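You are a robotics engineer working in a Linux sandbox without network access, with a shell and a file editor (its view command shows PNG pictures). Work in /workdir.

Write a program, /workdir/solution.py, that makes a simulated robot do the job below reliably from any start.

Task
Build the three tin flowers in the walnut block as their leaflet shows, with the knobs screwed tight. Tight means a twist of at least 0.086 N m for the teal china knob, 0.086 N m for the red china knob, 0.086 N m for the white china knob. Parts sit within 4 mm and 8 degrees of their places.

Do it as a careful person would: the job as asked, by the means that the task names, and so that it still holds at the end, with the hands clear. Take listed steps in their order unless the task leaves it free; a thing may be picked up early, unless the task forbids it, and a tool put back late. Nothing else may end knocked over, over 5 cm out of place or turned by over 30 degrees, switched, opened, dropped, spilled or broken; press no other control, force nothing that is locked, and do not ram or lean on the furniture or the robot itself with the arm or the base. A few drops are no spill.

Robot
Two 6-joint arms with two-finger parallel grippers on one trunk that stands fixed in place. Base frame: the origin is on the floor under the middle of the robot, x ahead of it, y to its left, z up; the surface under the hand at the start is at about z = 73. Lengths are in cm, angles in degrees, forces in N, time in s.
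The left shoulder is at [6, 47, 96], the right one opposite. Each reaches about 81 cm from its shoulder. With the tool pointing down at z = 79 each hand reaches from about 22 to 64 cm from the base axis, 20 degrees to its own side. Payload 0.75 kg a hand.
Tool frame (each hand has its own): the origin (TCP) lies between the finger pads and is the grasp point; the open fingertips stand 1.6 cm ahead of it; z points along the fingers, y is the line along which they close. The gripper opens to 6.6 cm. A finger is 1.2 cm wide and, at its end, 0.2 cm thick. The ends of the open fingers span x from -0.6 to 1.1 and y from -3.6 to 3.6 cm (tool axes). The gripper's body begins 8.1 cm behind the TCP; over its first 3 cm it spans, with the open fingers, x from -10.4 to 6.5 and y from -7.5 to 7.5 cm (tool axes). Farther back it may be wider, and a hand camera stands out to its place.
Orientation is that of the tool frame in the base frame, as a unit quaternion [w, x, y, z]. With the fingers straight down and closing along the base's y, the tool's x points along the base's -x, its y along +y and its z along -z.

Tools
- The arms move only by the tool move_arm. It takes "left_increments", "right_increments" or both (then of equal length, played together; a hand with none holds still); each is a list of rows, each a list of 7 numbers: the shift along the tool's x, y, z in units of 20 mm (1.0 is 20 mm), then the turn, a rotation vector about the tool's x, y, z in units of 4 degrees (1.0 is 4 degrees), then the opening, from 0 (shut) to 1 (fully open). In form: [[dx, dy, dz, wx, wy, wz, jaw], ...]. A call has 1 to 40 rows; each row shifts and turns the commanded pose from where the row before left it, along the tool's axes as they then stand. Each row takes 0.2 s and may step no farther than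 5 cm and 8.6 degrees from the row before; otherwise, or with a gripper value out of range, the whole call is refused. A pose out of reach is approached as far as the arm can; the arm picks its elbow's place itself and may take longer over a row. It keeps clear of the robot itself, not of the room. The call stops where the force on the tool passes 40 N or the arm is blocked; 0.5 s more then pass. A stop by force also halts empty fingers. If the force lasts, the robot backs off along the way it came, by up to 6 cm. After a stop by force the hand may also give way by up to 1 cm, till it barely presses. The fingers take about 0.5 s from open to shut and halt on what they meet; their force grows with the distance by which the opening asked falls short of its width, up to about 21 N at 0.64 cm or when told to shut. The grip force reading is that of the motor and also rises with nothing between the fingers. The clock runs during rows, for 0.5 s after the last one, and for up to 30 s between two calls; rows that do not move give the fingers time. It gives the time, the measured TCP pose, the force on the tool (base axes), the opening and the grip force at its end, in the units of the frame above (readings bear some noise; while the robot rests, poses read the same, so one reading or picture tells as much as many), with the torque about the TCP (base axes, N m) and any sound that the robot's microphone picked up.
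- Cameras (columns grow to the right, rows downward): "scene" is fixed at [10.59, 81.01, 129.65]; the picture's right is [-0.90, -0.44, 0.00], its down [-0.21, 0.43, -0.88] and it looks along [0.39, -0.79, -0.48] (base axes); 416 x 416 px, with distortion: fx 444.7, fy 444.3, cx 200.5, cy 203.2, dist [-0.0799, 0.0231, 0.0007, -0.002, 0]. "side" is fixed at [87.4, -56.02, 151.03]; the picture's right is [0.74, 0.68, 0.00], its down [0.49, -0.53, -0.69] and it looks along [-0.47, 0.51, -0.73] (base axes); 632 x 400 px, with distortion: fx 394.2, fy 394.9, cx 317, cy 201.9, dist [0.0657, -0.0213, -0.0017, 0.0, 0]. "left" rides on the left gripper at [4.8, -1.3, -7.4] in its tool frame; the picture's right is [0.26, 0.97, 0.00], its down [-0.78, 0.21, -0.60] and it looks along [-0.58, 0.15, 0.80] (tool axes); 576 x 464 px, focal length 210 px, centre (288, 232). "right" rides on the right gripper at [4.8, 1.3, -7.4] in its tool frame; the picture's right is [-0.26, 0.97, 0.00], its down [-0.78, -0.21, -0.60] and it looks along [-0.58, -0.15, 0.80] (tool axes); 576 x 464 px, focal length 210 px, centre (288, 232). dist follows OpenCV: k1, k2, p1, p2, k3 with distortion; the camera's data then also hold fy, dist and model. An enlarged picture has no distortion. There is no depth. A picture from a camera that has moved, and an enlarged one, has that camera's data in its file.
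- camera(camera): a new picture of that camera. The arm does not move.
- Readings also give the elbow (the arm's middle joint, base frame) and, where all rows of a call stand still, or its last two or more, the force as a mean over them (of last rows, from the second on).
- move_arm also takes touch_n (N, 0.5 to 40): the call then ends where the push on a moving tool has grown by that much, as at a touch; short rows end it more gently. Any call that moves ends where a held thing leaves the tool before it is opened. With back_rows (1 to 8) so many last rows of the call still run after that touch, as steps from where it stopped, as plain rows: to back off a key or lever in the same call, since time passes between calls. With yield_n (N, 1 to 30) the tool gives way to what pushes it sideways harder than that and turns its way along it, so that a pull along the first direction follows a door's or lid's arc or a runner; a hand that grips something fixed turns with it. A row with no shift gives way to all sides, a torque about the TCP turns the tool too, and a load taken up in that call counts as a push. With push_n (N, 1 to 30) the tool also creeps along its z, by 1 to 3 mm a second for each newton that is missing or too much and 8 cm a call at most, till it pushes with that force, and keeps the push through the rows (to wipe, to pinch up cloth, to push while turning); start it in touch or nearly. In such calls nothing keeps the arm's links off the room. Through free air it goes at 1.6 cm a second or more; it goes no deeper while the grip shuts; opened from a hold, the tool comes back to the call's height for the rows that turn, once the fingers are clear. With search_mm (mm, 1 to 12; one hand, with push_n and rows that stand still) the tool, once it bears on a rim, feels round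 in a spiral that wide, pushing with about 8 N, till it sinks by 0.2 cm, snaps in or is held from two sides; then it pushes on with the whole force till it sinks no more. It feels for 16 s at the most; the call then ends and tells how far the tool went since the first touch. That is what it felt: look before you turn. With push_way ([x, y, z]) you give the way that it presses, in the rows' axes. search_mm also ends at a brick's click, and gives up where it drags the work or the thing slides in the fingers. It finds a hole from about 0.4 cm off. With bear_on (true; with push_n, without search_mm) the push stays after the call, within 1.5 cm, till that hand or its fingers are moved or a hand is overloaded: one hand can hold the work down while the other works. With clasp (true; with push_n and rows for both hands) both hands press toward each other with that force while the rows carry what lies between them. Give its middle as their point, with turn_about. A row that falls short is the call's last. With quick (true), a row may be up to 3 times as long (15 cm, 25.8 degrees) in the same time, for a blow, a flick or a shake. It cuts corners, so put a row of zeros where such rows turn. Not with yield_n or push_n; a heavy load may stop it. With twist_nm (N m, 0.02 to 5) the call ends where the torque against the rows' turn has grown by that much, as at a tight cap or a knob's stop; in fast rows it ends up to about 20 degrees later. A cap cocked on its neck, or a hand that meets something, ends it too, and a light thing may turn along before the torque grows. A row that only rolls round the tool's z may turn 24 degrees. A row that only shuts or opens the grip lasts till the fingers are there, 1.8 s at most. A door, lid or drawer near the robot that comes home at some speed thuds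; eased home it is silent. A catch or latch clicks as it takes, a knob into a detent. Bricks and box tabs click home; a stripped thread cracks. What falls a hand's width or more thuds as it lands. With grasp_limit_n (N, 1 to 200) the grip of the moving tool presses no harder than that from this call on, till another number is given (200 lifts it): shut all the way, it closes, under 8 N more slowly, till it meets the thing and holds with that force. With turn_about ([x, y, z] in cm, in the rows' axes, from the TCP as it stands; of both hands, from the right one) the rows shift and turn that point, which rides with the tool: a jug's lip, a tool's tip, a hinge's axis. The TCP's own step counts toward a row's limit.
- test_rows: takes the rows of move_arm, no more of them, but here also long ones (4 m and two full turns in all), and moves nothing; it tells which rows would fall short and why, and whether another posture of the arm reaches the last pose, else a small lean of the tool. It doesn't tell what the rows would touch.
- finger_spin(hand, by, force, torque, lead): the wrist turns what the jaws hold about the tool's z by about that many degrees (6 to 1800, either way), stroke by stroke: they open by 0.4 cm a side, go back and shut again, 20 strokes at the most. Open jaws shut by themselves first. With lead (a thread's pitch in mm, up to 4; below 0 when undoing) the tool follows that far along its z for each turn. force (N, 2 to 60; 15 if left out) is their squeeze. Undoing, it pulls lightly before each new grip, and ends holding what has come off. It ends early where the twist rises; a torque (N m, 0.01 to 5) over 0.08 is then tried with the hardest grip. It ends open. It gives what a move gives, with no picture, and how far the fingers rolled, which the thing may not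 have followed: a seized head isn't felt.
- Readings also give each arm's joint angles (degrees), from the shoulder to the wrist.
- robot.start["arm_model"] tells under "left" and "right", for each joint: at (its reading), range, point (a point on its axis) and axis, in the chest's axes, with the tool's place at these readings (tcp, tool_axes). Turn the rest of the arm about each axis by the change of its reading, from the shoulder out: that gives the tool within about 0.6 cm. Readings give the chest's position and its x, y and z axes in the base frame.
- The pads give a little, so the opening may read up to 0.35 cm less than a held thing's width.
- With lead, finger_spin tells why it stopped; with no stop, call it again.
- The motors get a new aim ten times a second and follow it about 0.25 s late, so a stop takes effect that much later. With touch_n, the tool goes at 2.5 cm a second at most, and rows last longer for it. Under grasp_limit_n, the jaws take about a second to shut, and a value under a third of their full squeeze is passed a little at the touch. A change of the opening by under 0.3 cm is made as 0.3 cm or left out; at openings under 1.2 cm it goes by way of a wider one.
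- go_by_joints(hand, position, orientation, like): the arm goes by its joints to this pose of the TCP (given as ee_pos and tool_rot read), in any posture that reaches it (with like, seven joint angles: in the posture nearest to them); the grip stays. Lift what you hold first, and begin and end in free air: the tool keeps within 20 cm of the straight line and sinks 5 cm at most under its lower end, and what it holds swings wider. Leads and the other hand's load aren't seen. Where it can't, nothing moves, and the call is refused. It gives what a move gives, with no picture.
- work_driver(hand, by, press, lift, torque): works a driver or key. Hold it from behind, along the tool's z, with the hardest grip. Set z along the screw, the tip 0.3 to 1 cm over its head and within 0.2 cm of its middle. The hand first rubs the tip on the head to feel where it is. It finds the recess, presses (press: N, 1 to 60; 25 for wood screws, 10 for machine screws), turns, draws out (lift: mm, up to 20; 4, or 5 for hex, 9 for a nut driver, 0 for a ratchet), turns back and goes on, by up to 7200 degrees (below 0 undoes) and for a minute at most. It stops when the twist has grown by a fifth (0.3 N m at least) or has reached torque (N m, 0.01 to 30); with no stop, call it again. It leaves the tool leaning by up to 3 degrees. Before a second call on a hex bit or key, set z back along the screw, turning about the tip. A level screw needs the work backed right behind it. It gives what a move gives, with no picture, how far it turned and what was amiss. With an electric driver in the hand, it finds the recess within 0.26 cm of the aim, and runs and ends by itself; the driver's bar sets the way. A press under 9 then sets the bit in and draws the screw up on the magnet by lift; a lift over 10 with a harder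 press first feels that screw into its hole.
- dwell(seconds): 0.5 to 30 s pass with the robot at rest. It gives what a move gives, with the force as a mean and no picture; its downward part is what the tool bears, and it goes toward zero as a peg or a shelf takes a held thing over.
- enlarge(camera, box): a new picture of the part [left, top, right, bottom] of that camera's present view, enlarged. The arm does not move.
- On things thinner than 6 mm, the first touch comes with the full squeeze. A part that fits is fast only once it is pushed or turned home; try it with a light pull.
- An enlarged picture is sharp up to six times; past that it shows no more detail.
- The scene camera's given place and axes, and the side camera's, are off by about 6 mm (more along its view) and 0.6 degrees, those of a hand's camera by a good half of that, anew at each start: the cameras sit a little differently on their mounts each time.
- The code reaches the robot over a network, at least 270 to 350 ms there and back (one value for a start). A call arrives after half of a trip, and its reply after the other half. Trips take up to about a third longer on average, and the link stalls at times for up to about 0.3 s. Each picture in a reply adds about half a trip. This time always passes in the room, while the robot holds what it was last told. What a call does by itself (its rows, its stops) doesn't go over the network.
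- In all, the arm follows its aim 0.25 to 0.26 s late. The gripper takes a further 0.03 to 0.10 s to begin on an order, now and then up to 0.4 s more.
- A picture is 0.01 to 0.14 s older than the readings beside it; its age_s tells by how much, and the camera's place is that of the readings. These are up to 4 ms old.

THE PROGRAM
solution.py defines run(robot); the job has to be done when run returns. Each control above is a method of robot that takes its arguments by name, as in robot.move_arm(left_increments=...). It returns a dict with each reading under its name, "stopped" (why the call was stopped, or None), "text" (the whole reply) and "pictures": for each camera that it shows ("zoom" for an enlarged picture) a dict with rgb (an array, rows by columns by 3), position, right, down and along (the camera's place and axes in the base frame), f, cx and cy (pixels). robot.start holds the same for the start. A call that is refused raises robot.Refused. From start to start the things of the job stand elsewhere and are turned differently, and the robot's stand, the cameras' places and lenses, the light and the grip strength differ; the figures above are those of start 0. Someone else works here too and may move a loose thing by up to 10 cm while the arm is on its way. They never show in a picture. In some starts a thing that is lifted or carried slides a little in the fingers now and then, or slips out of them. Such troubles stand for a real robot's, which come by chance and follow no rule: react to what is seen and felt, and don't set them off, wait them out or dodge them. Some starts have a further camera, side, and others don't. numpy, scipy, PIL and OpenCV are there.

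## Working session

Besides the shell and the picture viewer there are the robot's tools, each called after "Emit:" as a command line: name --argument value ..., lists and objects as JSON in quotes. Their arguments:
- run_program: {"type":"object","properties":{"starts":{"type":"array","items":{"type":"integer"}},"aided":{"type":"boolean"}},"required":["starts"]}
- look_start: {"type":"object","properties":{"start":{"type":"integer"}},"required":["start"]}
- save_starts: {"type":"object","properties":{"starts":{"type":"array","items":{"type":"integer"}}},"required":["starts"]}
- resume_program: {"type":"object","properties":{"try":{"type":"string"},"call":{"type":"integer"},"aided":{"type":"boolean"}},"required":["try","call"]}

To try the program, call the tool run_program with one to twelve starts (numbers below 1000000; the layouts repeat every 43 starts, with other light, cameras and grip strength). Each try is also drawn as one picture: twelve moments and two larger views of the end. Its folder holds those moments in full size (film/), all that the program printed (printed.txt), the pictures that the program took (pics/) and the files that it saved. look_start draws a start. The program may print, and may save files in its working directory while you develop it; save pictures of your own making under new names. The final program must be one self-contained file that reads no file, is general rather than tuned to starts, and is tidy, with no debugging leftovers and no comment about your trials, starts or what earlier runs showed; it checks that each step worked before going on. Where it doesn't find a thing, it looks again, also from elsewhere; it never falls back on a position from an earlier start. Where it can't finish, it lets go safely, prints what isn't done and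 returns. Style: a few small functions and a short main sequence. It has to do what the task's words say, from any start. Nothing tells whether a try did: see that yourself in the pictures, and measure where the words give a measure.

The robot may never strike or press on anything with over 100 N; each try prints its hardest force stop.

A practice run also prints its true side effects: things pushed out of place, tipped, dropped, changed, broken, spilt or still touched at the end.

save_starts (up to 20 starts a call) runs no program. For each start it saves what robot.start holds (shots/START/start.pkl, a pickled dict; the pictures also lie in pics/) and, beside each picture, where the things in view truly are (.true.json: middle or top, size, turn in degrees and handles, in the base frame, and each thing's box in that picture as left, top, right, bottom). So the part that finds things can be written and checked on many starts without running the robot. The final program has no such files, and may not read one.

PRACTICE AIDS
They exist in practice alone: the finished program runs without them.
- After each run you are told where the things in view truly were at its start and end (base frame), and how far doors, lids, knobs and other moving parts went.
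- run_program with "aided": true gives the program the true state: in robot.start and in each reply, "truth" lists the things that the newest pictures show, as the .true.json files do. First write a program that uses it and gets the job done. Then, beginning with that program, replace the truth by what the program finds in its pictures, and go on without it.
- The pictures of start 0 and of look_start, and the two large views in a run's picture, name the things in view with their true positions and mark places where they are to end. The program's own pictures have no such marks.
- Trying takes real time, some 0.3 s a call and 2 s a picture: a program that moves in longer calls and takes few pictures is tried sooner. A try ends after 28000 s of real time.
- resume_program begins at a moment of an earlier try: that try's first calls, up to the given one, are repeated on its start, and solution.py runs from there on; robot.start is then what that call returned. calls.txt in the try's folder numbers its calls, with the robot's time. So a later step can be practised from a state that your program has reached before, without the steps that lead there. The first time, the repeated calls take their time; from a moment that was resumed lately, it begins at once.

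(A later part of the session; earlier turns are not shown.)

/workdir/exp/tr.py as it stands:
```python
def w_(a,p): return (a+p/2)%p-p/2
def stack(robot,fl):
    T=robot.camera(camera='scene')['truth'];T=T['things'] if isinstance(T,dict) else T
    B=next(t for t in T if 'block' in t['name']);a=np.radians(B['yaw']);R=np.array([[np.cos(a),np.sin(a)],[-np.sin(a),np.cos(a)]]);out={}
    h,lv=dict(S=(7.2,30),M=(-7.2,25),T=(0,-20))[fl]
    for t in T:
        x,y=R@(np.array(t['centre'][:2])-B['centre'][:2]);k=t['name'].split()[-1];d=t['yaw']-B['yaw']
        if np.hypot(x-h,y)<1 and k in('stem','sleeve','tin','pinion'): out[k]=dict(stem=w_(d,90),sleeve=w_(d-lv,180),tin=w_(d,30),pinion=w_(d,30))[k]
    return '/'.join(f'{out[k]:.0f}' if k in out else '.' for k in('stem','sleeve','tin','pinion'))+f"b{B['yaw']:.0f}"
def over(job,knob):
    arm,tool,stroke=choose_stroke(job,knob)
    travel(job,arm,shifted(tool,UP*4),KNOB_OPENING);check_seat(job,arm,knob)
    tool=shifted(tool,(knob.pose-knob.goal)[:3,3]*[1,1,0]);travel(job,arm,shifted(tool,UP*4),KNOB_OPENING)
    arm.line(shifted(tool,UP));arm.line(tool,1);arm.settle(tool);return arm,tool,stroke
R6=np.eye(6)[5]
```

```bash
cd /workdir; export OMP_NUM_THREADS=1; python3 tmp/tr.py S 044_start216 044_start280; sed -n 68,165p runs/044_start216/log.txt | cut -c1-200
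```

```text
044_start216
[2]   .   .   .   . |[202]   0   .   .   . |[265]   0  12   .   . |[373]  -3  67   .   . |[395]  -2  68  12   . |[464]   0  70  14  12 |[534]   0  70  13  12 |[630]   0  61   4   3 |[667]   4  65   8   8 |[683]   1  62  -1  -2 |[696]  -1  61  -3  -3 |[717]   4  65   2   1 |[734]   3  65   2   1 |[774]  -1  61  -2  -3 |[794]  -4  58  -5  -6 |
044_start280
[2]   .   .   .   . |[231]  -2   .   .   . |[240]  -1   .   .   . |[301]   0  10   .   . |[388]   0  -3   .   . |[409]   0  -3  12   . |[468]   0  -3  12  12 |[622]  -1 -11   2   2 |[643]   3  -7   6   6 |[661]   3  -6   7   7 |[675]   3  -7   1   1 |[690]   0 -10  -2  -2 |[711]   3  -6   1   1 |[780]   3  -7   1   1 |
[244] == checkpoint tall stem cpu 65 t 459.7 
[244] fetch short flower's leaf sleeve ((left True 0.07) (right True inf)) (0.00 0.73) 
[244] fetch middle flower's leaf sleeve ((left True 0.06) (right True inf)) (0.00 0.73) 
[244] fetch tall flower's leaf sleeve ((left True 0.06) (right True inf)) (0.00 0.73) 
[244] pick short flower's leaf sleeve left [-1.99 33.42  0.01] tilt 0.02 lean 0.00 az 0 
[247]    seen 0.81 d[ 0.12 -0.08 -0.  ] r[ 0.  0. -0.]  #25
[249]    at [-0.02 -0.04 -0.05] 
[251]    width 1.48 
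[253]    held short flower's leaf sleeve 0.80 d[ 0.02 -0.05 -0.06] r[-0.2  0.2 -0.1]  #26
[253]    seat 0.04 release 0.00 heading -44.25 
[255]    held short flower's leaf sleeve 0.77 d[ 0.05 -0.02 -0.01] r[-0.   0.2  0. ]  #27
[255]    base short stem 0.76 d[ 0.02  0.06 -0.04] r[-0.1  0.1  0. ]  #28
[260]    above [ 0.02 -0.02  0.49] 
[261]    engage [ 0.07 -0.08 -0.97] (6.10 -9.40 -0.60) 1.48 
[262]    home [ 0.08 -0.15  0.12] (-8.50 11.40 -1.20) 1.48 [-55.85  40.51  74.69  -2.53  65.32 -12.48] 
[265]    sits short flower's leaf sleeve 0.76 (0.02 0.10)  #29
[265] == checkpoint short flower's leaf sleeve cpu 71 t 511.2 
[265] fetch middle flower's leaf sleeve ((left True 6.66) (right True inf) (left False 5.94) (left False 4.01)) (1.77 0.00) 
[265] fetch tall flower's leaf sleeve ((left True 4.41) (right True inf) (left False 5.92) (left False 4.00)) (1.77 0.00) 
[265] pick middle flower's leaf sleeve left [-5.8  25.72 -0.  ] tilt 0.07 lean -15.00 az 180 
[267]    seen 0.79 d[ 0.05 -0.05 -0.  ] r[-0.  -0.   0.3]  #30
[270]    at [ 0.03 -0.05  0.04] 
[272]    width 1.48 
[274]    held middle flower's leaf sleeve 0.81 d[-0.02 -0.07 -0.04] r[ 0.  -0.1 -0.3]  #31
[274] set down middle flower's leaf sleeve [0.6 1.2 0. ] 0.00 0.18 
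[278] fetch middle flower's leaf sleeve ((left True 6.66) (right True 0.83)) (1.77 0.00) 
[278] fetch tall flower's leaf sleeve ((left True 6.66) (right True inf) (left False 5.94) (left False 15.17)) (1.77 0.00) 
[278] pick middle flower's leaf sleeve right [0.35 1.42 0.  ] tilt 0.00 lean -15.00 az 0 
[281]    seen 0.84 d[0.   0.04 0.  ] r[-0.  -0.  -0.1]  #32
[286]    at [-0.   -0.01  0.01] 
[288]    width 1.48 
[290]    held middle flower's leaf sleeve 0.80 d[ 0.15 -0.03 -0.05] r[-0.   0.1  0.2]  #33
[290]    seat 0.19 release 0.00 heading -55.96 
[292]    held middle flower's leaf sleeve 0.76 d[-0.05 -0.06  0.02] r[-0.1 -0.2  0.3]  #34
[292]    base middle stem 0.74 d[-0.05  0.07 -0.02] r[ 0. -0.  0.]  #35
[295]    above [ 0.04 -0.04  0.58] 
[296]    engage [ 0.12  0.05 -0.83] (0.00 0.50 -1.50) 1.48 
[297]    home [-0.01  0.11  0.1 ] (-2.80 -2.20 -1.10) 1.48 [46.72 30.94 95.21 16.37 49.69 91.99] 
[300]    sits middle flower's leaf sleeve 0.83 (0.05 -0.11)  #36
[300] == checkpoint middle flower's leaf sleeve cpu 81 t 591.9 
[300] fetch tall flower's leaf sleeve ((left True 1.70) (right True inf)) (0.77 0.77) 
[300] pick tall flower's leaf sleeve left [ 8.12 15.41 -0.02] tilt 0.03 lean 30.00 az 180 
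[303]    seen 0.82 d[ 0.05 -0.1   0.  ] r[-0.  -0.  -0.1]  #37
[309]    at [ 0.15 -0.01  0.11] 
[311]    width 1.48 
[313]    held tall flower's leaf sleeve 0.81 d[ 0.08 -0.03  0.03] r[ 0.4 -0.1  0.2]  #38
[313]    seat 0.93 release 0.00 heading -100.89 
[315]    held tall flower's leaf sleeve 0.78 d[ 0.04  0.01 -0.01] r[-0.2 -0.  -0.3]  #39
[315]    base tall stem 0.75 d[ 0.05 -0.03 -0.  ] r[-0.  0. -0.]  #40
[318]    above [-0.    0.06  0.45] 
[319]    engage [-0.   -0.02 -0.82] (2.00 -1.80 -0.90) 1.48 
[320]    home [-0.04 -0.04  0.2 ] (-5.90 6.90 -1.00) 1.48 [-51.62  40.75  80.27 -37.2   43.7   70.44] 
[323]    sits tall flower's leaf sleeve 0.80 (0.10 0.80)  #41
[323] == checkpoint tall flower's leaf sleeve cpu 85 t 641.8 
[323] fetch middle flower's spindle ((left True 1.61) (right True inf)) (0.88 0.00) 
[323] pick middle flower's spindle left [-11.58  35.03   0.01] tilt 0.12 lean -30.00 az 180 
[325]    seen 0.83 d[ 0.14 -0.14  0.  ] r[ 0.1  0.  -0.2]  #42
[331]    at [-0.17  0.01 -0.17] 
[333]    width 1.78 
[335]    held middle flower's spindle 0.87 d[-0.02 -0.07  0.1 ] r[ 0.7 -0.6 -1. ]  #43
[335]    seat 0.85 release 0.00 heading 154.87 
[338]    held middle flower's spindle 0.88 d[-0.01 -0.04  0.03] r[ 0.2  0.  -0.3]  #44
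[338]    base middle stem 0.75 d[ 0.07 -0.09  0.  ] r[-0.1  0.   0. ]  #45
[344]    above [0.06 0.05 0.52] 
[345]    engage [ 0.02 -0.03 -0.77] (-1.60 4.80 -1.50) 1.78 
[346]    home [ 0.04 -0.02  0.33] (-7.90 20.90 -1.60) 1.78 [-68.65  50.44  55.88  21.72  54.5  124.06] 
[349]    sits middle flower's spindle 0.82 (0.21 0)  #46
[349] == checkpoint middle flower's spindle cpu 88 t 703.3 
[349] fetch tall flower's spindle ((left True 0.82) (right True inf)) (0.18 0.00) 
[349] pick tall flower's spindle left [16.19 15.74  0.03] tilt 0.05 lean -22.50 az 270 
[351]    seen 0.83 d[ 0.04 -0.03  0.01] r[-0.2  0.2 -0.1]  #47
[356]    at [-0.02  0.02 -0.11] 
[358]    width 1.69 
[360]    held tall flower's spindle 0.84 d[0.1  0.03 0.06] r[ 0.2  0.3 -0.3]  #48
[360]    seat 0.40 release 0.00 heading 139.05 
[362]    held tall flower's spindle 0.79 d[ 0.02 -0.02  0.02] r[ 0.2 -0.1  0.1]  #49
[362]    base tall stem 0.79 d[ 0.02 -0.   -0.  ] r[-0. -0.  0.]  #50
[368]    above [0.02 0.01 0.47] 
[369]    engage [-0.02  0.01 -0.58] (5.00 -9.80 3.70) 1.69 
[370]    home [ 0.07 -0.02  0.32] (1.50 -4.50 0.30) 1.68 [-62.33  33.87  77.95   7.93  48.68 152.17] 
[373]    sits tall flower's spindle 0.76 (0.25 0)  #51
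[373] == checkpoint tall flower's spindle cpu 92 t 752.5 
[373] fetch brass tin ((left True inf) (right True 1.18)) (0.00 0.18) 
[373] pick brass tin right [ 16.7  -36.92  -0.24] tilt 36.96 lean -30.00 az 315 
[376]    seen 0.86 d[-0.01 -0.02  0.  ] r[ 0.3 -0.1  0.5]  #52
[382]    at [-0.16  0.01 -0.41] 
[384]    width 5.39 
[386]    held brass tin 0.85 d[-0.03 -0.09 -0.01] r[ 0.  -0.2 -0.1]  #53
[386]    seat 1.23 release 0.00 heading -179.16 
[388]    held brass tin 0.86 d[-0.06 -0.01 -0.04] r[ 0.1 -0.2 -0. ]  #54
[388]    base short stem 0.68 d[ 0.05 -0.05  0.  ] r[ 0. -0. -0.]  #55
[390]    above [-0.05  0.04  0.55] 
[391]    engage [-0.05  0.01 -0.8 ] (-2.80 -10.70 -1.10) 5.38 
[392]    home [-0.01  0.08  0.16] (1.20 5.00 0.70) 5.38 [ 72.96  47.65  65.84 -35.65  58.   -92.35] 
[395]    sits brass tin 0.86 (0.08 -0.11)  #56
[395] == checkpoint brass tin cpu 95 t 805.6 
[395] fetch copper tin ((left True inf) (right True 0.09)) (0.73 0.00) 
[395] pick copper tin right [ 11.   -16.54   0.03] tilt 0.28 lean 7.50 az 210 
```

```bash
cd /workdir; sed -n '/checkpoint tall stem/,$p' runs/044_start235/log.txt | cut -c1-220 | head -120
```

```text
[436] == checkpoint tall stem cpu 113 t 854.4 
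[436] fetch short flower's leaf sleeve ((left True 3.01) (right True inf) (left False 5.52) (left False 3.70)) (1.65 0.00) 
[436] fetch middle flower's leaf sleeve ((left True 5.86) (right True inf) (left False 5.24) (left False 3.75)) (1.65 0.00) 
[436] fetch tall flower's leaf sleeve ((left True 4.48) (right True 8.28) (left False 6.25) (left False 5.32) (right False inf) (right False 9.78)) (1.65 0.00) 
[436] pick short flower's leaf sleeve left [-6.03 38.29 -1.01] tilt 14.49 lean 45.00 az 210 
[438]    seen 0.84 d[ 0.05 -0.01  0.04] r[ 0.1 -0.3  0.6]  #36
[440]    at [ 0.04 -0.02 -0.02] 
[442]    width 1.48 
[444]    held short flower's leaf sleeve 0.83 d[-0.04  0.04  0.02] r[-0.2  0.7  0.1]  #37
[444]    seat 1.59 release 0.00 heading -14.70 
[446]    held short flower's leaf sleeve 0.80 d[-0.01 -0.05 -0.04] r[-0.   0.3  0.2]  #38
[446]    base short stem 0.77 d[-0.01  0.03 -0.05] r[-0.  -0.1 -0. ]  #39
[452]    above [-0.07  0.02  0.08] 
[453]    engage [-0.03 -0.14 -0.31] (-0.70 -5.90 0.30) 1.48 
[454]    engage [-0.06 -0.14 -0.74] (-4.70 8.80 -2.50) 1.48 
[455]    seat 2.77 release 0.00 heading -14.93 
[457]    held short flower's leaf sleeve 0.82 d[ 0.01 -0.02  0.03] r[-0.  -0.3 -0.2]  #40
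[457]    base short stem 0.75 d[ 0.68 -0.04  0.  ] r[-0. -0.  0.]  #41
[463]    above [0.03 0.09 0.54] 
[464]    engage [-0.03 -0.06 -0.43] (-1.30 -1.00 -1.40) 1.48 
[465]    engage [ 0.   -0.05 -0.66] (0.30 -4.80 -0.10) 1.48 
[466]    seat 4.16 release 0.00 heading -14.52 
[468]    held short flower's leaf sleeve 0.83 d[ 0.26 -0.04  0.27] r[-7.5 11.9 -3.2]  #42
[468]    base short stem 0.51 d[-0.01 -0.13 -0.  ] r[-0. -0.  0.]  #43
[468]    seat 8.24 release 2.27 heading -11.14 
[470]    held short flower's leaf sleeve 0.79 d[ 0.08 -0.06  0.1 ] r[ 0.7 -0.1  0.5]  #44
[470]    base short stem 0.51 d[ 0.23 -0.12  0.  ] r[-0.  0.  0.]  #45
[474]    above [-0.02  0.01  0.68] 
[475]    engage [ 0.02 -0.17 -0.22] (-11.70 28.50 -1.40) 1.48 
[476]    seat 9.64 release 2.27 heading -11.94 
[478]    held short flower's leaf sleeve 0.82 d[-0.12  0.05 -0.1 ] r[-0.1 -0.2 -0.3]  #46
[478]    base short stem 0.53 d[-0.04  0.   -0.  ] r[-0. -0.  0.]  #47
[482]    above [-0.05 -0.01  0.49] 
[483]    engage [-0.11  0.1  -0.95] (-5.50 16.50 -2.40) 1.48 
[484]    home [-0.16  0.01 -0.  ] (3.80 -11.90 -0.60) 1.48 [-70.48  58.43  41.29  24.96  64.19 -70.  ] 
[487]    sits short flower's leaf sleeve 0.22 False  #48
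[492]    sits short flower's leaf sleeve 0.27 False  #49 #50
[492] TROUBLE the short flower's leaf sleeve is not on its seat ((right [ 57.05  19.28 102.56  -3.33  54.88  41.96] 6.61)) 
[631] surveyed block [-8.55  1.63 -0.  ] 97.75 missing () tilted ((short flower's leaf sleeve 90) (tall flower's pinion 42)) 
[638] examine short flower's leaf sleeve True 90.19 d[-0.02 -0.07  0.1 ] r[   0.4   -0.3 -179.7]  #51 #52 #53
[644] examine tall flower's pinion True 41.65 d[-0.02  0.01  0.02] r[ 0.1  0.1 30. ]  #54 #55 #56
[644] fetch short flower's leaf sleeve ((left True inf) (right True inf)) (0.00 0.44) 
[644] fetch middle flower's leaf sleeve ((left True 0.00) (right True 5.91)) (0.00 0.44) 
[644] fetch tall flower's leaf sleeve ((left True 0.00) (right True inf)) (0.00 0.44) 
[644] pick short flower's leaf sleeve left [-0.88 20.72  0.01] tilt 0.01 lean 0.00 az 0 
[647]    seen 0.79 d[ 0.02 -0.03 -0.  ] r[ 0.  -0.   0.2]  #57
[651]    at [-0.02  0.02  0.03] 
[653]    width 1.51 
[655]    held short flower's leaf sleeve 0.81 d[-0.01  0.01 -0.01] r[ 0.2  0.1 -0.1]  #58
[655]    seat 0.00 release 0.00 heading -40.39 
[657]    held short flower's leaf sleeve 0.82 d[-0.07 -0.2  -0.  ] r[-0.6 -0.4 -0.1]  #59
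[657]    base short stem 0.78 d[ 0.88 -0.19  0.  ] r[ 0. -0. -0.]  #60
[660]    above [-0.04 -0.04  0.58] 
[661]    engage [-0.    0.07 -0.7 ] (-8.90 12.70 -2.90) 1.51 
[662]    home [ 0.05 -0.15  0.05] (-2.40 4.70 -1.40) 1.51 [-56.24  40.83  73.82  -3.53  62.51 -18.18] 
[665]    sits short flower's leaf sleeve 0.77 (0.01 0.38)  #61
[665] == checkpoint short flower's leaf sleeve cpu 182 t 1316.0 
[665] fetch middle flower's leaf sleeve ((left True 5.05) (right True inf) (left False 6.55) (left False 4.99)) (2.25 0.00) 
[665] fetch tall flower's leaf sleeve ((left True inf) (right True inf)) (2.25 0.00) 
[665] pick middle flower's leaf sleeve left [-9.11 20.53 -0.  ] tilt 0.03 lean 0.00 az 0 
[667]    seen 0.81 d[ 0.01 -0.01 -0.  ] r[ 0.   0.1 -0.1]  #62
[669]    at [-0.   -0.03 -0.06] 
[671]    width 1.51 
[673]    held middle flower's leaf sleeve 0.82 d[-0.01 -0.03  0.01] r[-0.1 -0.2 -0. ]  #63
[673] set down middle flower's leaf sleeve [-11.4  19.2   0. ] 0.00 0.00 
[677] fetch middle flower's leaf sleeve ((left True 5.05) (right True 3.55) (left False 6.55) (left False 4.99) (right False 10.92) (right False 5.14)) (2.25 0.00) 
[677] fetch tall flower's leaf sleeve ((left True inf) (right True inf)) (2.25 0.00) 
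[677] pick middle flower's leaf sleeve right [-11.41  19.28   0.  ] tilt 0.00 lean 37.50 az 210 
[680]    seen 0.81 d[ 0.1  -0.07  0.01] r[ 0.   0.1 -0. ]  #64
[686]    at [-0.02 -0.03 -0.1 ] 
[688]    width 1.48 
[690]    held middle flower's leaf sleeve 0.83 d[ 0.1  -0.03  0.13] r[-0.3  0.4  0.1]  #65
[690]    seat 1.12 release 0.00 heading 158.34 
[693]    held middle flower's leaf sleeve 0.76 d[ 0.04 -0.2  -0.02] r[-0.7 -0.1  0.1]  #66
[693]    base middle stem 0.82 d[-0.04 -0.01  0.  ] r[-0.  0. -0.]  #67
[697]    above [-0.   -0.04  0.4 ] 
[698]    engage [ 0.25  0.04 -0.74] (12.10 7.50 1.00) 1.48 
[699]    home [ 0.04 -0.01  0.18] (-3.30 -2.30 -0.90) 1.48 [  37.     47.44   70.83   31.48   83.51 -133.5 ] 
[702]    sits middle flower's leaf sleeve 0.80 (0.02 0.22)  #68
[702] == checkpoint middle flower's leaf sleeve cpu 194 t 1410.3 
[702] fetch tall flower's leaf sleeve ((left True inf) (right True inf)) (0.79 0.79) 
[702] TROUBLE no arm gets there without touching something ((right [  34.81   47.15   64.64   30.36   89.86 -132.04] 2.77)) 
[841] surveyed block [-8.5   1.59 -0.  ] 97.78 missing () tilted ((tall flower's leaf sleeve 90) (tall flower's pinion 42)) 
[848] examine tall flower's leaf sleeve True 89.67 d[-0.03 -0.01  0.01] r[ 0.4  0.4 -0.8]  #69 #70 #71
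[854] examine tall flower's pinion True 41.55 d[-0.01  0.02  0.  ] r[ 0.2  0.3 30.2]  #72 #73 #74
[854] fetch tall flower's leaf sleeve ((left True inf) (right True inf)) (0.79 0.79) 
[854] TROUBLE no arm gets there without touching something ((right [  7.06  18.19 115.69   6.9   36.97 149.58] 6.58)) 
[993] surveyed block [-8.54  1.59 -0.01] 97.76 missing () tilted ((tall flower's leaf sleeve 90) (tall flower's pinion 42)) 
[1000] examine tall flower's leaf sleeve True 89.63 d[-0.04 -0.04  0.05] r[0.5 0.1 0.1]  #75 #76 #77
[1006] examine tall flower's pinion True 41.46 d[-0.    0.    0.01] r[-0.   0.1  0.4]  #78 #79 #80
[1006] fetch tall flower's leaf sleeve ((left True inf) (right True inf)) (0.79 0.79) 
[1006] TROUBLE no arm gets there without touching something ((right [   6.3    18.07  115.84   -6.01   37.06 -155.93] 6.58)) 
[1144] surveyed block [-8.55  1.66  0.  ] 97.78 missing () tilted ((tall flower's leaf sleeve 90) (tall flower's pinion 41)) 
[1151] examine tall flower's leaf sleeve True 90.08 d[ 0.01 -0.06  0.12] r[   0.2   -0.7 -179.8]  #81 #82 #83
[1157] examine tall flower's pinion True 41.31 d[-0.01  0.01 -0.01] r[-0.4 -0.1  0.2]  #84 #85 #86
[1157] fetch tall flower's leaf sleeve ((left True inf) (right True inf)) (0.79 0.79) 
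[1157] TROUBLE no arm gets there without touching something ((right [   0.17   27.71  101.74    3.08   54.91 -153.54] 6.58)) 
[1296] surveyed block [-8.54  1.67 -0.  ] 97.78 missing () tilted ((tall flower's leaf sleeve 91) (tall flower's pinion 42)) 
[1303] examine tall flower's leaf sleeve True 89.40 d[-0.03 -0.02  0.05] r[ -0.    1.9 179.8]  #87 #88 #89
[1310] examine tall flower's pinion True 41.33 d[-0.01 -0.02 -0.05] r[-0.2  0.4  0.6]  #90 #91 #92
[1310] fetch tall flower's leaf sleeve ((left True inf) (right True inf)) (0.79 0.79) 
[1310] TROUBLE no arm gets there without touching something ((right [ 13.28  27.69 101.83  -3.23  54.82 148.27] 6.58)) 
[1449] surveyed block [-8.53  1.59 -0.01] 97.75 missing () tilted ((tall flower's leaf sleeve 90) (tall flower's pinion 42)) 
[1456] examine tall flower's leaf sleeve True 90.10 d[-0.01 -0.04  0.08] r[  0.1  -0.4 180. ]  #93 #94 #95
[1462] examine tall flower's pinion True 41.34 d[-0.   -0.    0.03] r[ -0.2   0.2 -29.6]  #96 #97 #98
[1462] fetch tall flower's leaf sleeve ((left True inf) (right True inf)) (0.79 0.79) 
[1462] TROUBLE no arm gets there without touching something ((right [  8.12  16.05 110.23   5.18  44.83 152.91] 6.58)) 
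[1597] surveyed block [-8.55  1.65 -0.  ] 97.77 missing () tilted ((tall flower's leaf sleeve 90) (tall flower's pinion 41)) 
[1604] examine tall flower's leaf sleeve True 90.20 d[-0.01 -0.03  0.09] r[ 0.5 -0.1 -0.2]  #99 #100 #101
[1610] examine tall flower's pinion True 41.34 d[-0.01  0.01  0.04] r[   0.     0.3 -149.8]  #102 #103 #104
[1610] fetch tall flower's leaf sleeve ((left True inf) (right True inf)) (0.79 0.79) 
[1610] TROUBLE no arm gets there without touching something ((right [   4.94   15.95  110.04   -4.5    44.78 -158.99] 6.58)) 
```

```bash
cd /workdir; R=runs/044_start235; python3 mont.py tmp/m.jpg 4 0.7 $R/v038.jpg $R/v039.jpg $R/v041.jpg $R/v042.jpg $R/v043.jpg $R/v045.jpg $R/v047.jpg $R/v048.jpg $R/v049.jpg $R/v050.jpg $R/v051.jpg $R/v052.jpg; R=runs/044_start216; python3 mont.py tmp/m2.jpg 4 0.7 $R/v029.jpg $R/v035.jpg $R/v036.jpg $R/v040.jpg $R/v041.jpg $R/v045.jpg $R/v046.jpg $R/v050.jpg $R/v051.jpg $R/v055.jpg $R/v056.jpg; cat src/c_shapes.py
```

```text
# ---------------------------------------------------------------- what the things look like

MAT_LEVEL = 74.2  # over the floor; once the arms are calibrated, all places count from the middle of the mat's top
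TABLE_Z = -1.2
MAT_SIDES = np.array([16.45, 37.0, 16.45, 37.0])  # from the mat's middle: ahead, left, back, right
TABLE_SIDES = np.array([60.6, 49.4, 21.4, 69.5])
TABLE_HUE = np.array([-0.205, -0.04])  # hues are counted from the mat's

# Paints: the direction (degrees) and distance of their hue from the mat's, and their log brightness against it.
PAINTS = dict(green=((188, 225), (0.31, 9), (-9, 9)), brass=((145, 172), (0.48, 9), (-9, 9)),
              copper=((112, 143), (0.58, 9), (-9, 9)), walnut=((108, 143), (0.25, 0.75), (-9, -0.3)),
              dark=((90, 178), (0.05, 0.35), (-9, -0.5)), silver=((112, 152), (0.1, 0.2), (-1, 9)),
              white=((112, 155), (0.1, 0.28), (-0.35, 9)), teal=((235, 275), (0.22, 9), (-9, 9)),
              red=((75, 112), (0.5, 9), (-9, 9)), any=((-1, 361), (-1, 9), (-9, 9)))
GLARE = -0.11, 0.11, 0.4

ANY_WAY = UPRIGHT, TIPPED, LYING, UPTURNED = (0, 0), (8, 55), (65, 115), (180, 180)  # ranges of tilt

# Sections of the gripper in the tool frame: z, then from and to in x and in y (a finger's from its opening).
FINGER = np.array([(-8.5, -2.1, 2.1, 0.9, 2.5), (-6.2, -2.7, 2.6, 0.9, 2.5), (-5.3, -2.95, 2.9, 0.85, 2.55),
                   (-3.7, -2.35, 1.85, 0.62, 2.4), (1.67, -0.27, 0.8, -0.03, 0.13)])


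def lathe(profile, angles=np.arange(0, 360, 15), waves=0.0):
    """Rings of a turned piece. A profile row holds radius, height and how deep the waves cut in."""
    radius, height, depth = np.array([(*row, 0)[:3] for row in profile], float).T[:, :, None]
    radius, angles = np.maximum(radius - depth * waves, 1e-3), np.radians(angles)
    return np.stack(np.broadcast_arrays(radius * np.cos(angles), radius * np.sin(angles), height), -1)


def slab(profile, middle=(0, 0, 0)):
    """Rings of a piece with square corners. A profile row holds half length, half width and height."""
    return np.array([[(x, y, z), (-x, y, z), (-x, -y, z), (x, -y, z)] for x, y, z in profile]) + middle


def box(x, y, bottom, top, middle=(0, 0, 0)):
    return slab([(1e-3, 1e-3, bottom), (x, y, bottom), (x, y, top), (1e-3, 1e-3, top)], middle)


def share_out(sizes, each):
    """One sample for so much of the summed sizes: the item that it falls in, and how far along that."""
    ends = np.cumsum(sizes)
    marks = np.arange(each / 2, sizes.sum(), each)
    items = np.searchsorted(ends, marks)
    return items, ((ends[items] - marks) / sizes[items])[:, None]


def spread_out(points, count, spacing=1.0):
    """So many of these points, each as far as can be from those before."""
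    chosen, distances = [], np.full(len(points), np.inf)
    for _ in range(count):
        chosen.append(points[distances.argmax()])
        distances = np.minimum(distances, length(points - chosen[-1]) / spacing)
    return np.array(chosen)


class Shape:
    """A solid made of stacks of rings, with points along its edges and over its skin."""

    def __init__(self, *pieces, spacing=0.07, grain=0.3, crease=0.85, rests=(UPRIGHT,), fold=12):
        self.rests, self.fold = rests, fold  # the tilts at which it lies still; its symmetry about z
        faces, normals, edges = [], [], []
        for rings in pieces:
            ahead = np.roll(rings, -1, 1)
            normal = unit(np.cross(ahead[1:] - rings[:-1], rings[1:] - ahead[:-1]))
            faces.append(np.stack([rings[:-1], ahead[:-1], ahead[1:], rings[1:]], 2).reshape(-1, 4, 3))
            normals.append(normal.reshape(-1, 3))
            edges += [np.stack(group, 2).reshape(-1, 4, 3) for group in (
                (rings[1:-1], ahead[1:-1], normal[:-1], normal[1:]),
                (rings[:-1], rings[1:], normal, np.roll(normal, 1, 1)))]
        self.faces, self.normals, edges = (np.concatenate(group) for group in (faces, normals, edges))
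        items, shares = share_out(length(edges[:, 1] - edges[:, 0]), spacing)
        start, end, self.sides = edges[items, 0], edges[items, 1], edges[items, 2:]
        self.points, self.tangents = start + shares * (end - start), unit(end - start)
        self.sharp = np.sum(self.sides[:, 0] * self.sides[:, 1], 1) < crease
        a, b, c, d = np.swapaxes(self.faces, 0, 1)
        items, u = share_out(length(np.cross(c - a, d - b)) / 2, grain ** 2)
        v = np.arange(len(u))[:, None] * 0.618 % 1
        self.skin = (a[items] * u + b[items] * (1 - u)) * v + (d[items] * u + c[items] * (1 - u)) * (1 - v)
        self.corners = spread_out(np.r_[self.faces[:, 0], self.skin], 130)
        self.height = self.faces[..., 2].max()
        self.middle = UP * self.height / 2
        self.radius = length(self.skin - self.middle).max()

    def hides(self, eye, points):
        """Which of these points the solid hides from an eye."""
        depths = np.sum((self.faces[:, 0] - eye) * self.normals, 1)
        corners, normals, rays = self.faces[depths < 0] - eye, self.normals[depths < 0], points - eye
        walls = np.cross(corners, np.roll(corners, -1, 1))
        hidden = (rays - 0.12 * unit(rays)) @ normals.T < depths[depths < 0]
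        for wall in np.swapaxes(walls, 0, 1):
            hidden &= rays @ wall.T <= 0
        return hidden.any(1)

    def edges(self, eye):
        """Points on the outline and on the creases that an eye sees, and the directions of these lines."""
        facing = np.sum(self.sides * (eye - self.points)[:, None], 2) > 0
        seen = np.flatnonzero((facing[:, 0] != facing[:, 1]) | (facing[:, 0] & self.sharp))
        seen = seen[~self.hides(eye, self.points[seen])]
        return self.points[seen], self.tangents[seen]


def make_finger(side):
    rings = np.array([[(x1, y1, z), (x0, y1, z), (x0, y0, z), (x1, y0, z)] for z, x0, x1, y0, y1 in FINGER])
    return Shape((rings * [1, side, 1])[:, ::side], grain=0.12)


def fingers_at(tool, width):
    return [(finger, tool @ frame([0, side * width / 2, 0])) for finger, side in zip(FINGERS, (1, -1))]


def tube(profile, **waves):
    """A turned piece with a bore for the stem."""
    top = profile[-1][1]
    return lathe([(0.335, 0.07), (0.41, 0), *profile, (0.335, top), (0.335, 0.07)], **waves)


def make_sleeve():
    outline = np.array([(0.72, -0.2), (1.5, -0.75), (2.28, -0.68), (3.13, 0), (2.28, 0.68), (1.5, 0.75), (0.72, 0.2)])
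    rings = [np.c_[(outline - [2, 0]) * size + [2, 0], np.full(7, side)]
             for size, side in ((1e-3, -1), (1, -1), (1, 1), (1e-3, 1))]
    leaf = np.array(rings) @ [[1, 0, 0.52], [0, 1, 0], [-0.04, 0, 0.075]] + [0, 0, 0.06]
    return Shape(tube([(0.8, 0), (0.8, 2.13), (0.72, 2.2)]), leaf, leaf * [-1, -1, 1], rests=ANY_WAY, fold=2)


def make_spindle(height):
    levels = np.linspace(0.4, height - 0.4, round(height / 0.4) - 1)
    beads = [(0.895 - 0.055 * np.cos(z * 2 * np.pi / 1.6), z) for z in levels]
    return Shape(tube([(0.7, 0), (0.82, 0.14), *beads, (0.82, height - 0.14), (0.7, height)]), rests=(UPRIGHT, LYING))


def make_tin():
    angles = np.arange(0, 360, 5)
    profile = [(1.65, 0), (2.88, 1.3, 0.29), (2.78, 1.33, 0.29), (1.6, 0.2)]
    petals = 1 - np.abs(np.cos(np.radians(angles * 6)))
    return Shape(tube(profile, angles=angles, waves=petals), rests=(UPRIGHT, TIPPED, UPTURNED))


def make_pinion():
    angles = np.add.outer(np.arange(0, 360, 30), [-9.6, -4, 4, 9.6]).ravel()
    profile = [(1.39, 0, 0.28), (1.39, 0.3, 0.28), (0.8, 0.3), (0.8, 1.12), (0.72, 1.2)]
    teeth = np.tile([1, 0, 0, 1], 12)
    return Shape(tube(profile, angles=angles, waves=teeth), rests=(UPRIGHT, TIPPED, (115, 150), UPTURNED))


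def make_knob():
    angles = np.arange(0, 360, 9)
    profile = [(0, 1.2), (0.335, 1.2), (0.335, 0), (0.7, 0), (0.7, 0.38), (1.22, 0.72, 0.08), (1.31, 1.0, 0.09),
               (1.31, 1.68, 0.09), (1.05, 2.0, 0.05), (0.4, 2.18), (0, 2.2)]
    return Shape(lathe(profile, angles, np.sin(np.radians(angles * 5)) ** 2), crease=0.55, rests=ANY_WAY, fold=10)


def make_stem(height):
    return Shape(box(0.59, 0.59, 0, 3.2), lathe([(0.295, 3.2), (0.295, height - 0.1), (0.2, height), (0, height)]),
                 rests=(UPRIGHT, LYING), fold=4)


def make_block():
    body = slab([(1e-3, 1e-3, 0), (11.2, 4.2, 0), (11.2, 4.2, 1.47), (10.8, 3.8, 1.58), (10.8, 3.8, 3.78),
                 (1e-3, 1e-3, 3.8)])
    holes = [slab([(0.72, 0.72, 3.8), (0.67, 0.67, 3.8), (0.63, 0.63, 3.6)], (x, 0, 0)) for x in (-7.2, 0, 7.2)]
    return Shape(body, *holes, grain=0.6, fold=2)


BLOCK = make_block()
FINGERS = make_finger(1), make_finger(-1)
SLEEVE, TIN, PINION, KNOB = make_sleeve(), make_tin(), make_pinion(), make_knob()
SHORT_SPINDLE, LONG_SPINDLE = make_spindle(3.2), make_spindle(6.4)
SHORT_STEM, MIDDLE_STEM, TALL_STEM = make_stem(7.8), make_stem(11.05), make_stem(14.3)
RACK = Shape(box(1.4, 8.5, 0, 1.6, (12, 24.5, 0)), *(box(1.6, 1.6, 0, 0.8, (3, y, 0)) for y in (20, 29)), grain=0.4)
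LEAFLET = Shape(np.concatenate([slab([(1e-3, 1e-3, 0), (11, 21, 0)], (11, 0, 0)), slab([(0.2, 21, 26.5)], (15, 0, 0))]),
                grain=0.8)
MAT_RIM = Shape(slab([(*MAT_SIDES[:2], -0.6), (*MAT_SIDES[:2], 0)]))
GRIPPER = Shape(box(3.35, 7.6, -11, -8.1, (0.15, 0, 0)), box(3.75, 2.2, -14, -9.2, (-6.95, 0, 0)),
                box(1.5, 2.7, -9.5, -6.4, (5, 0, 0)), box(4, 4, -23, -11), grain=0.5)
```

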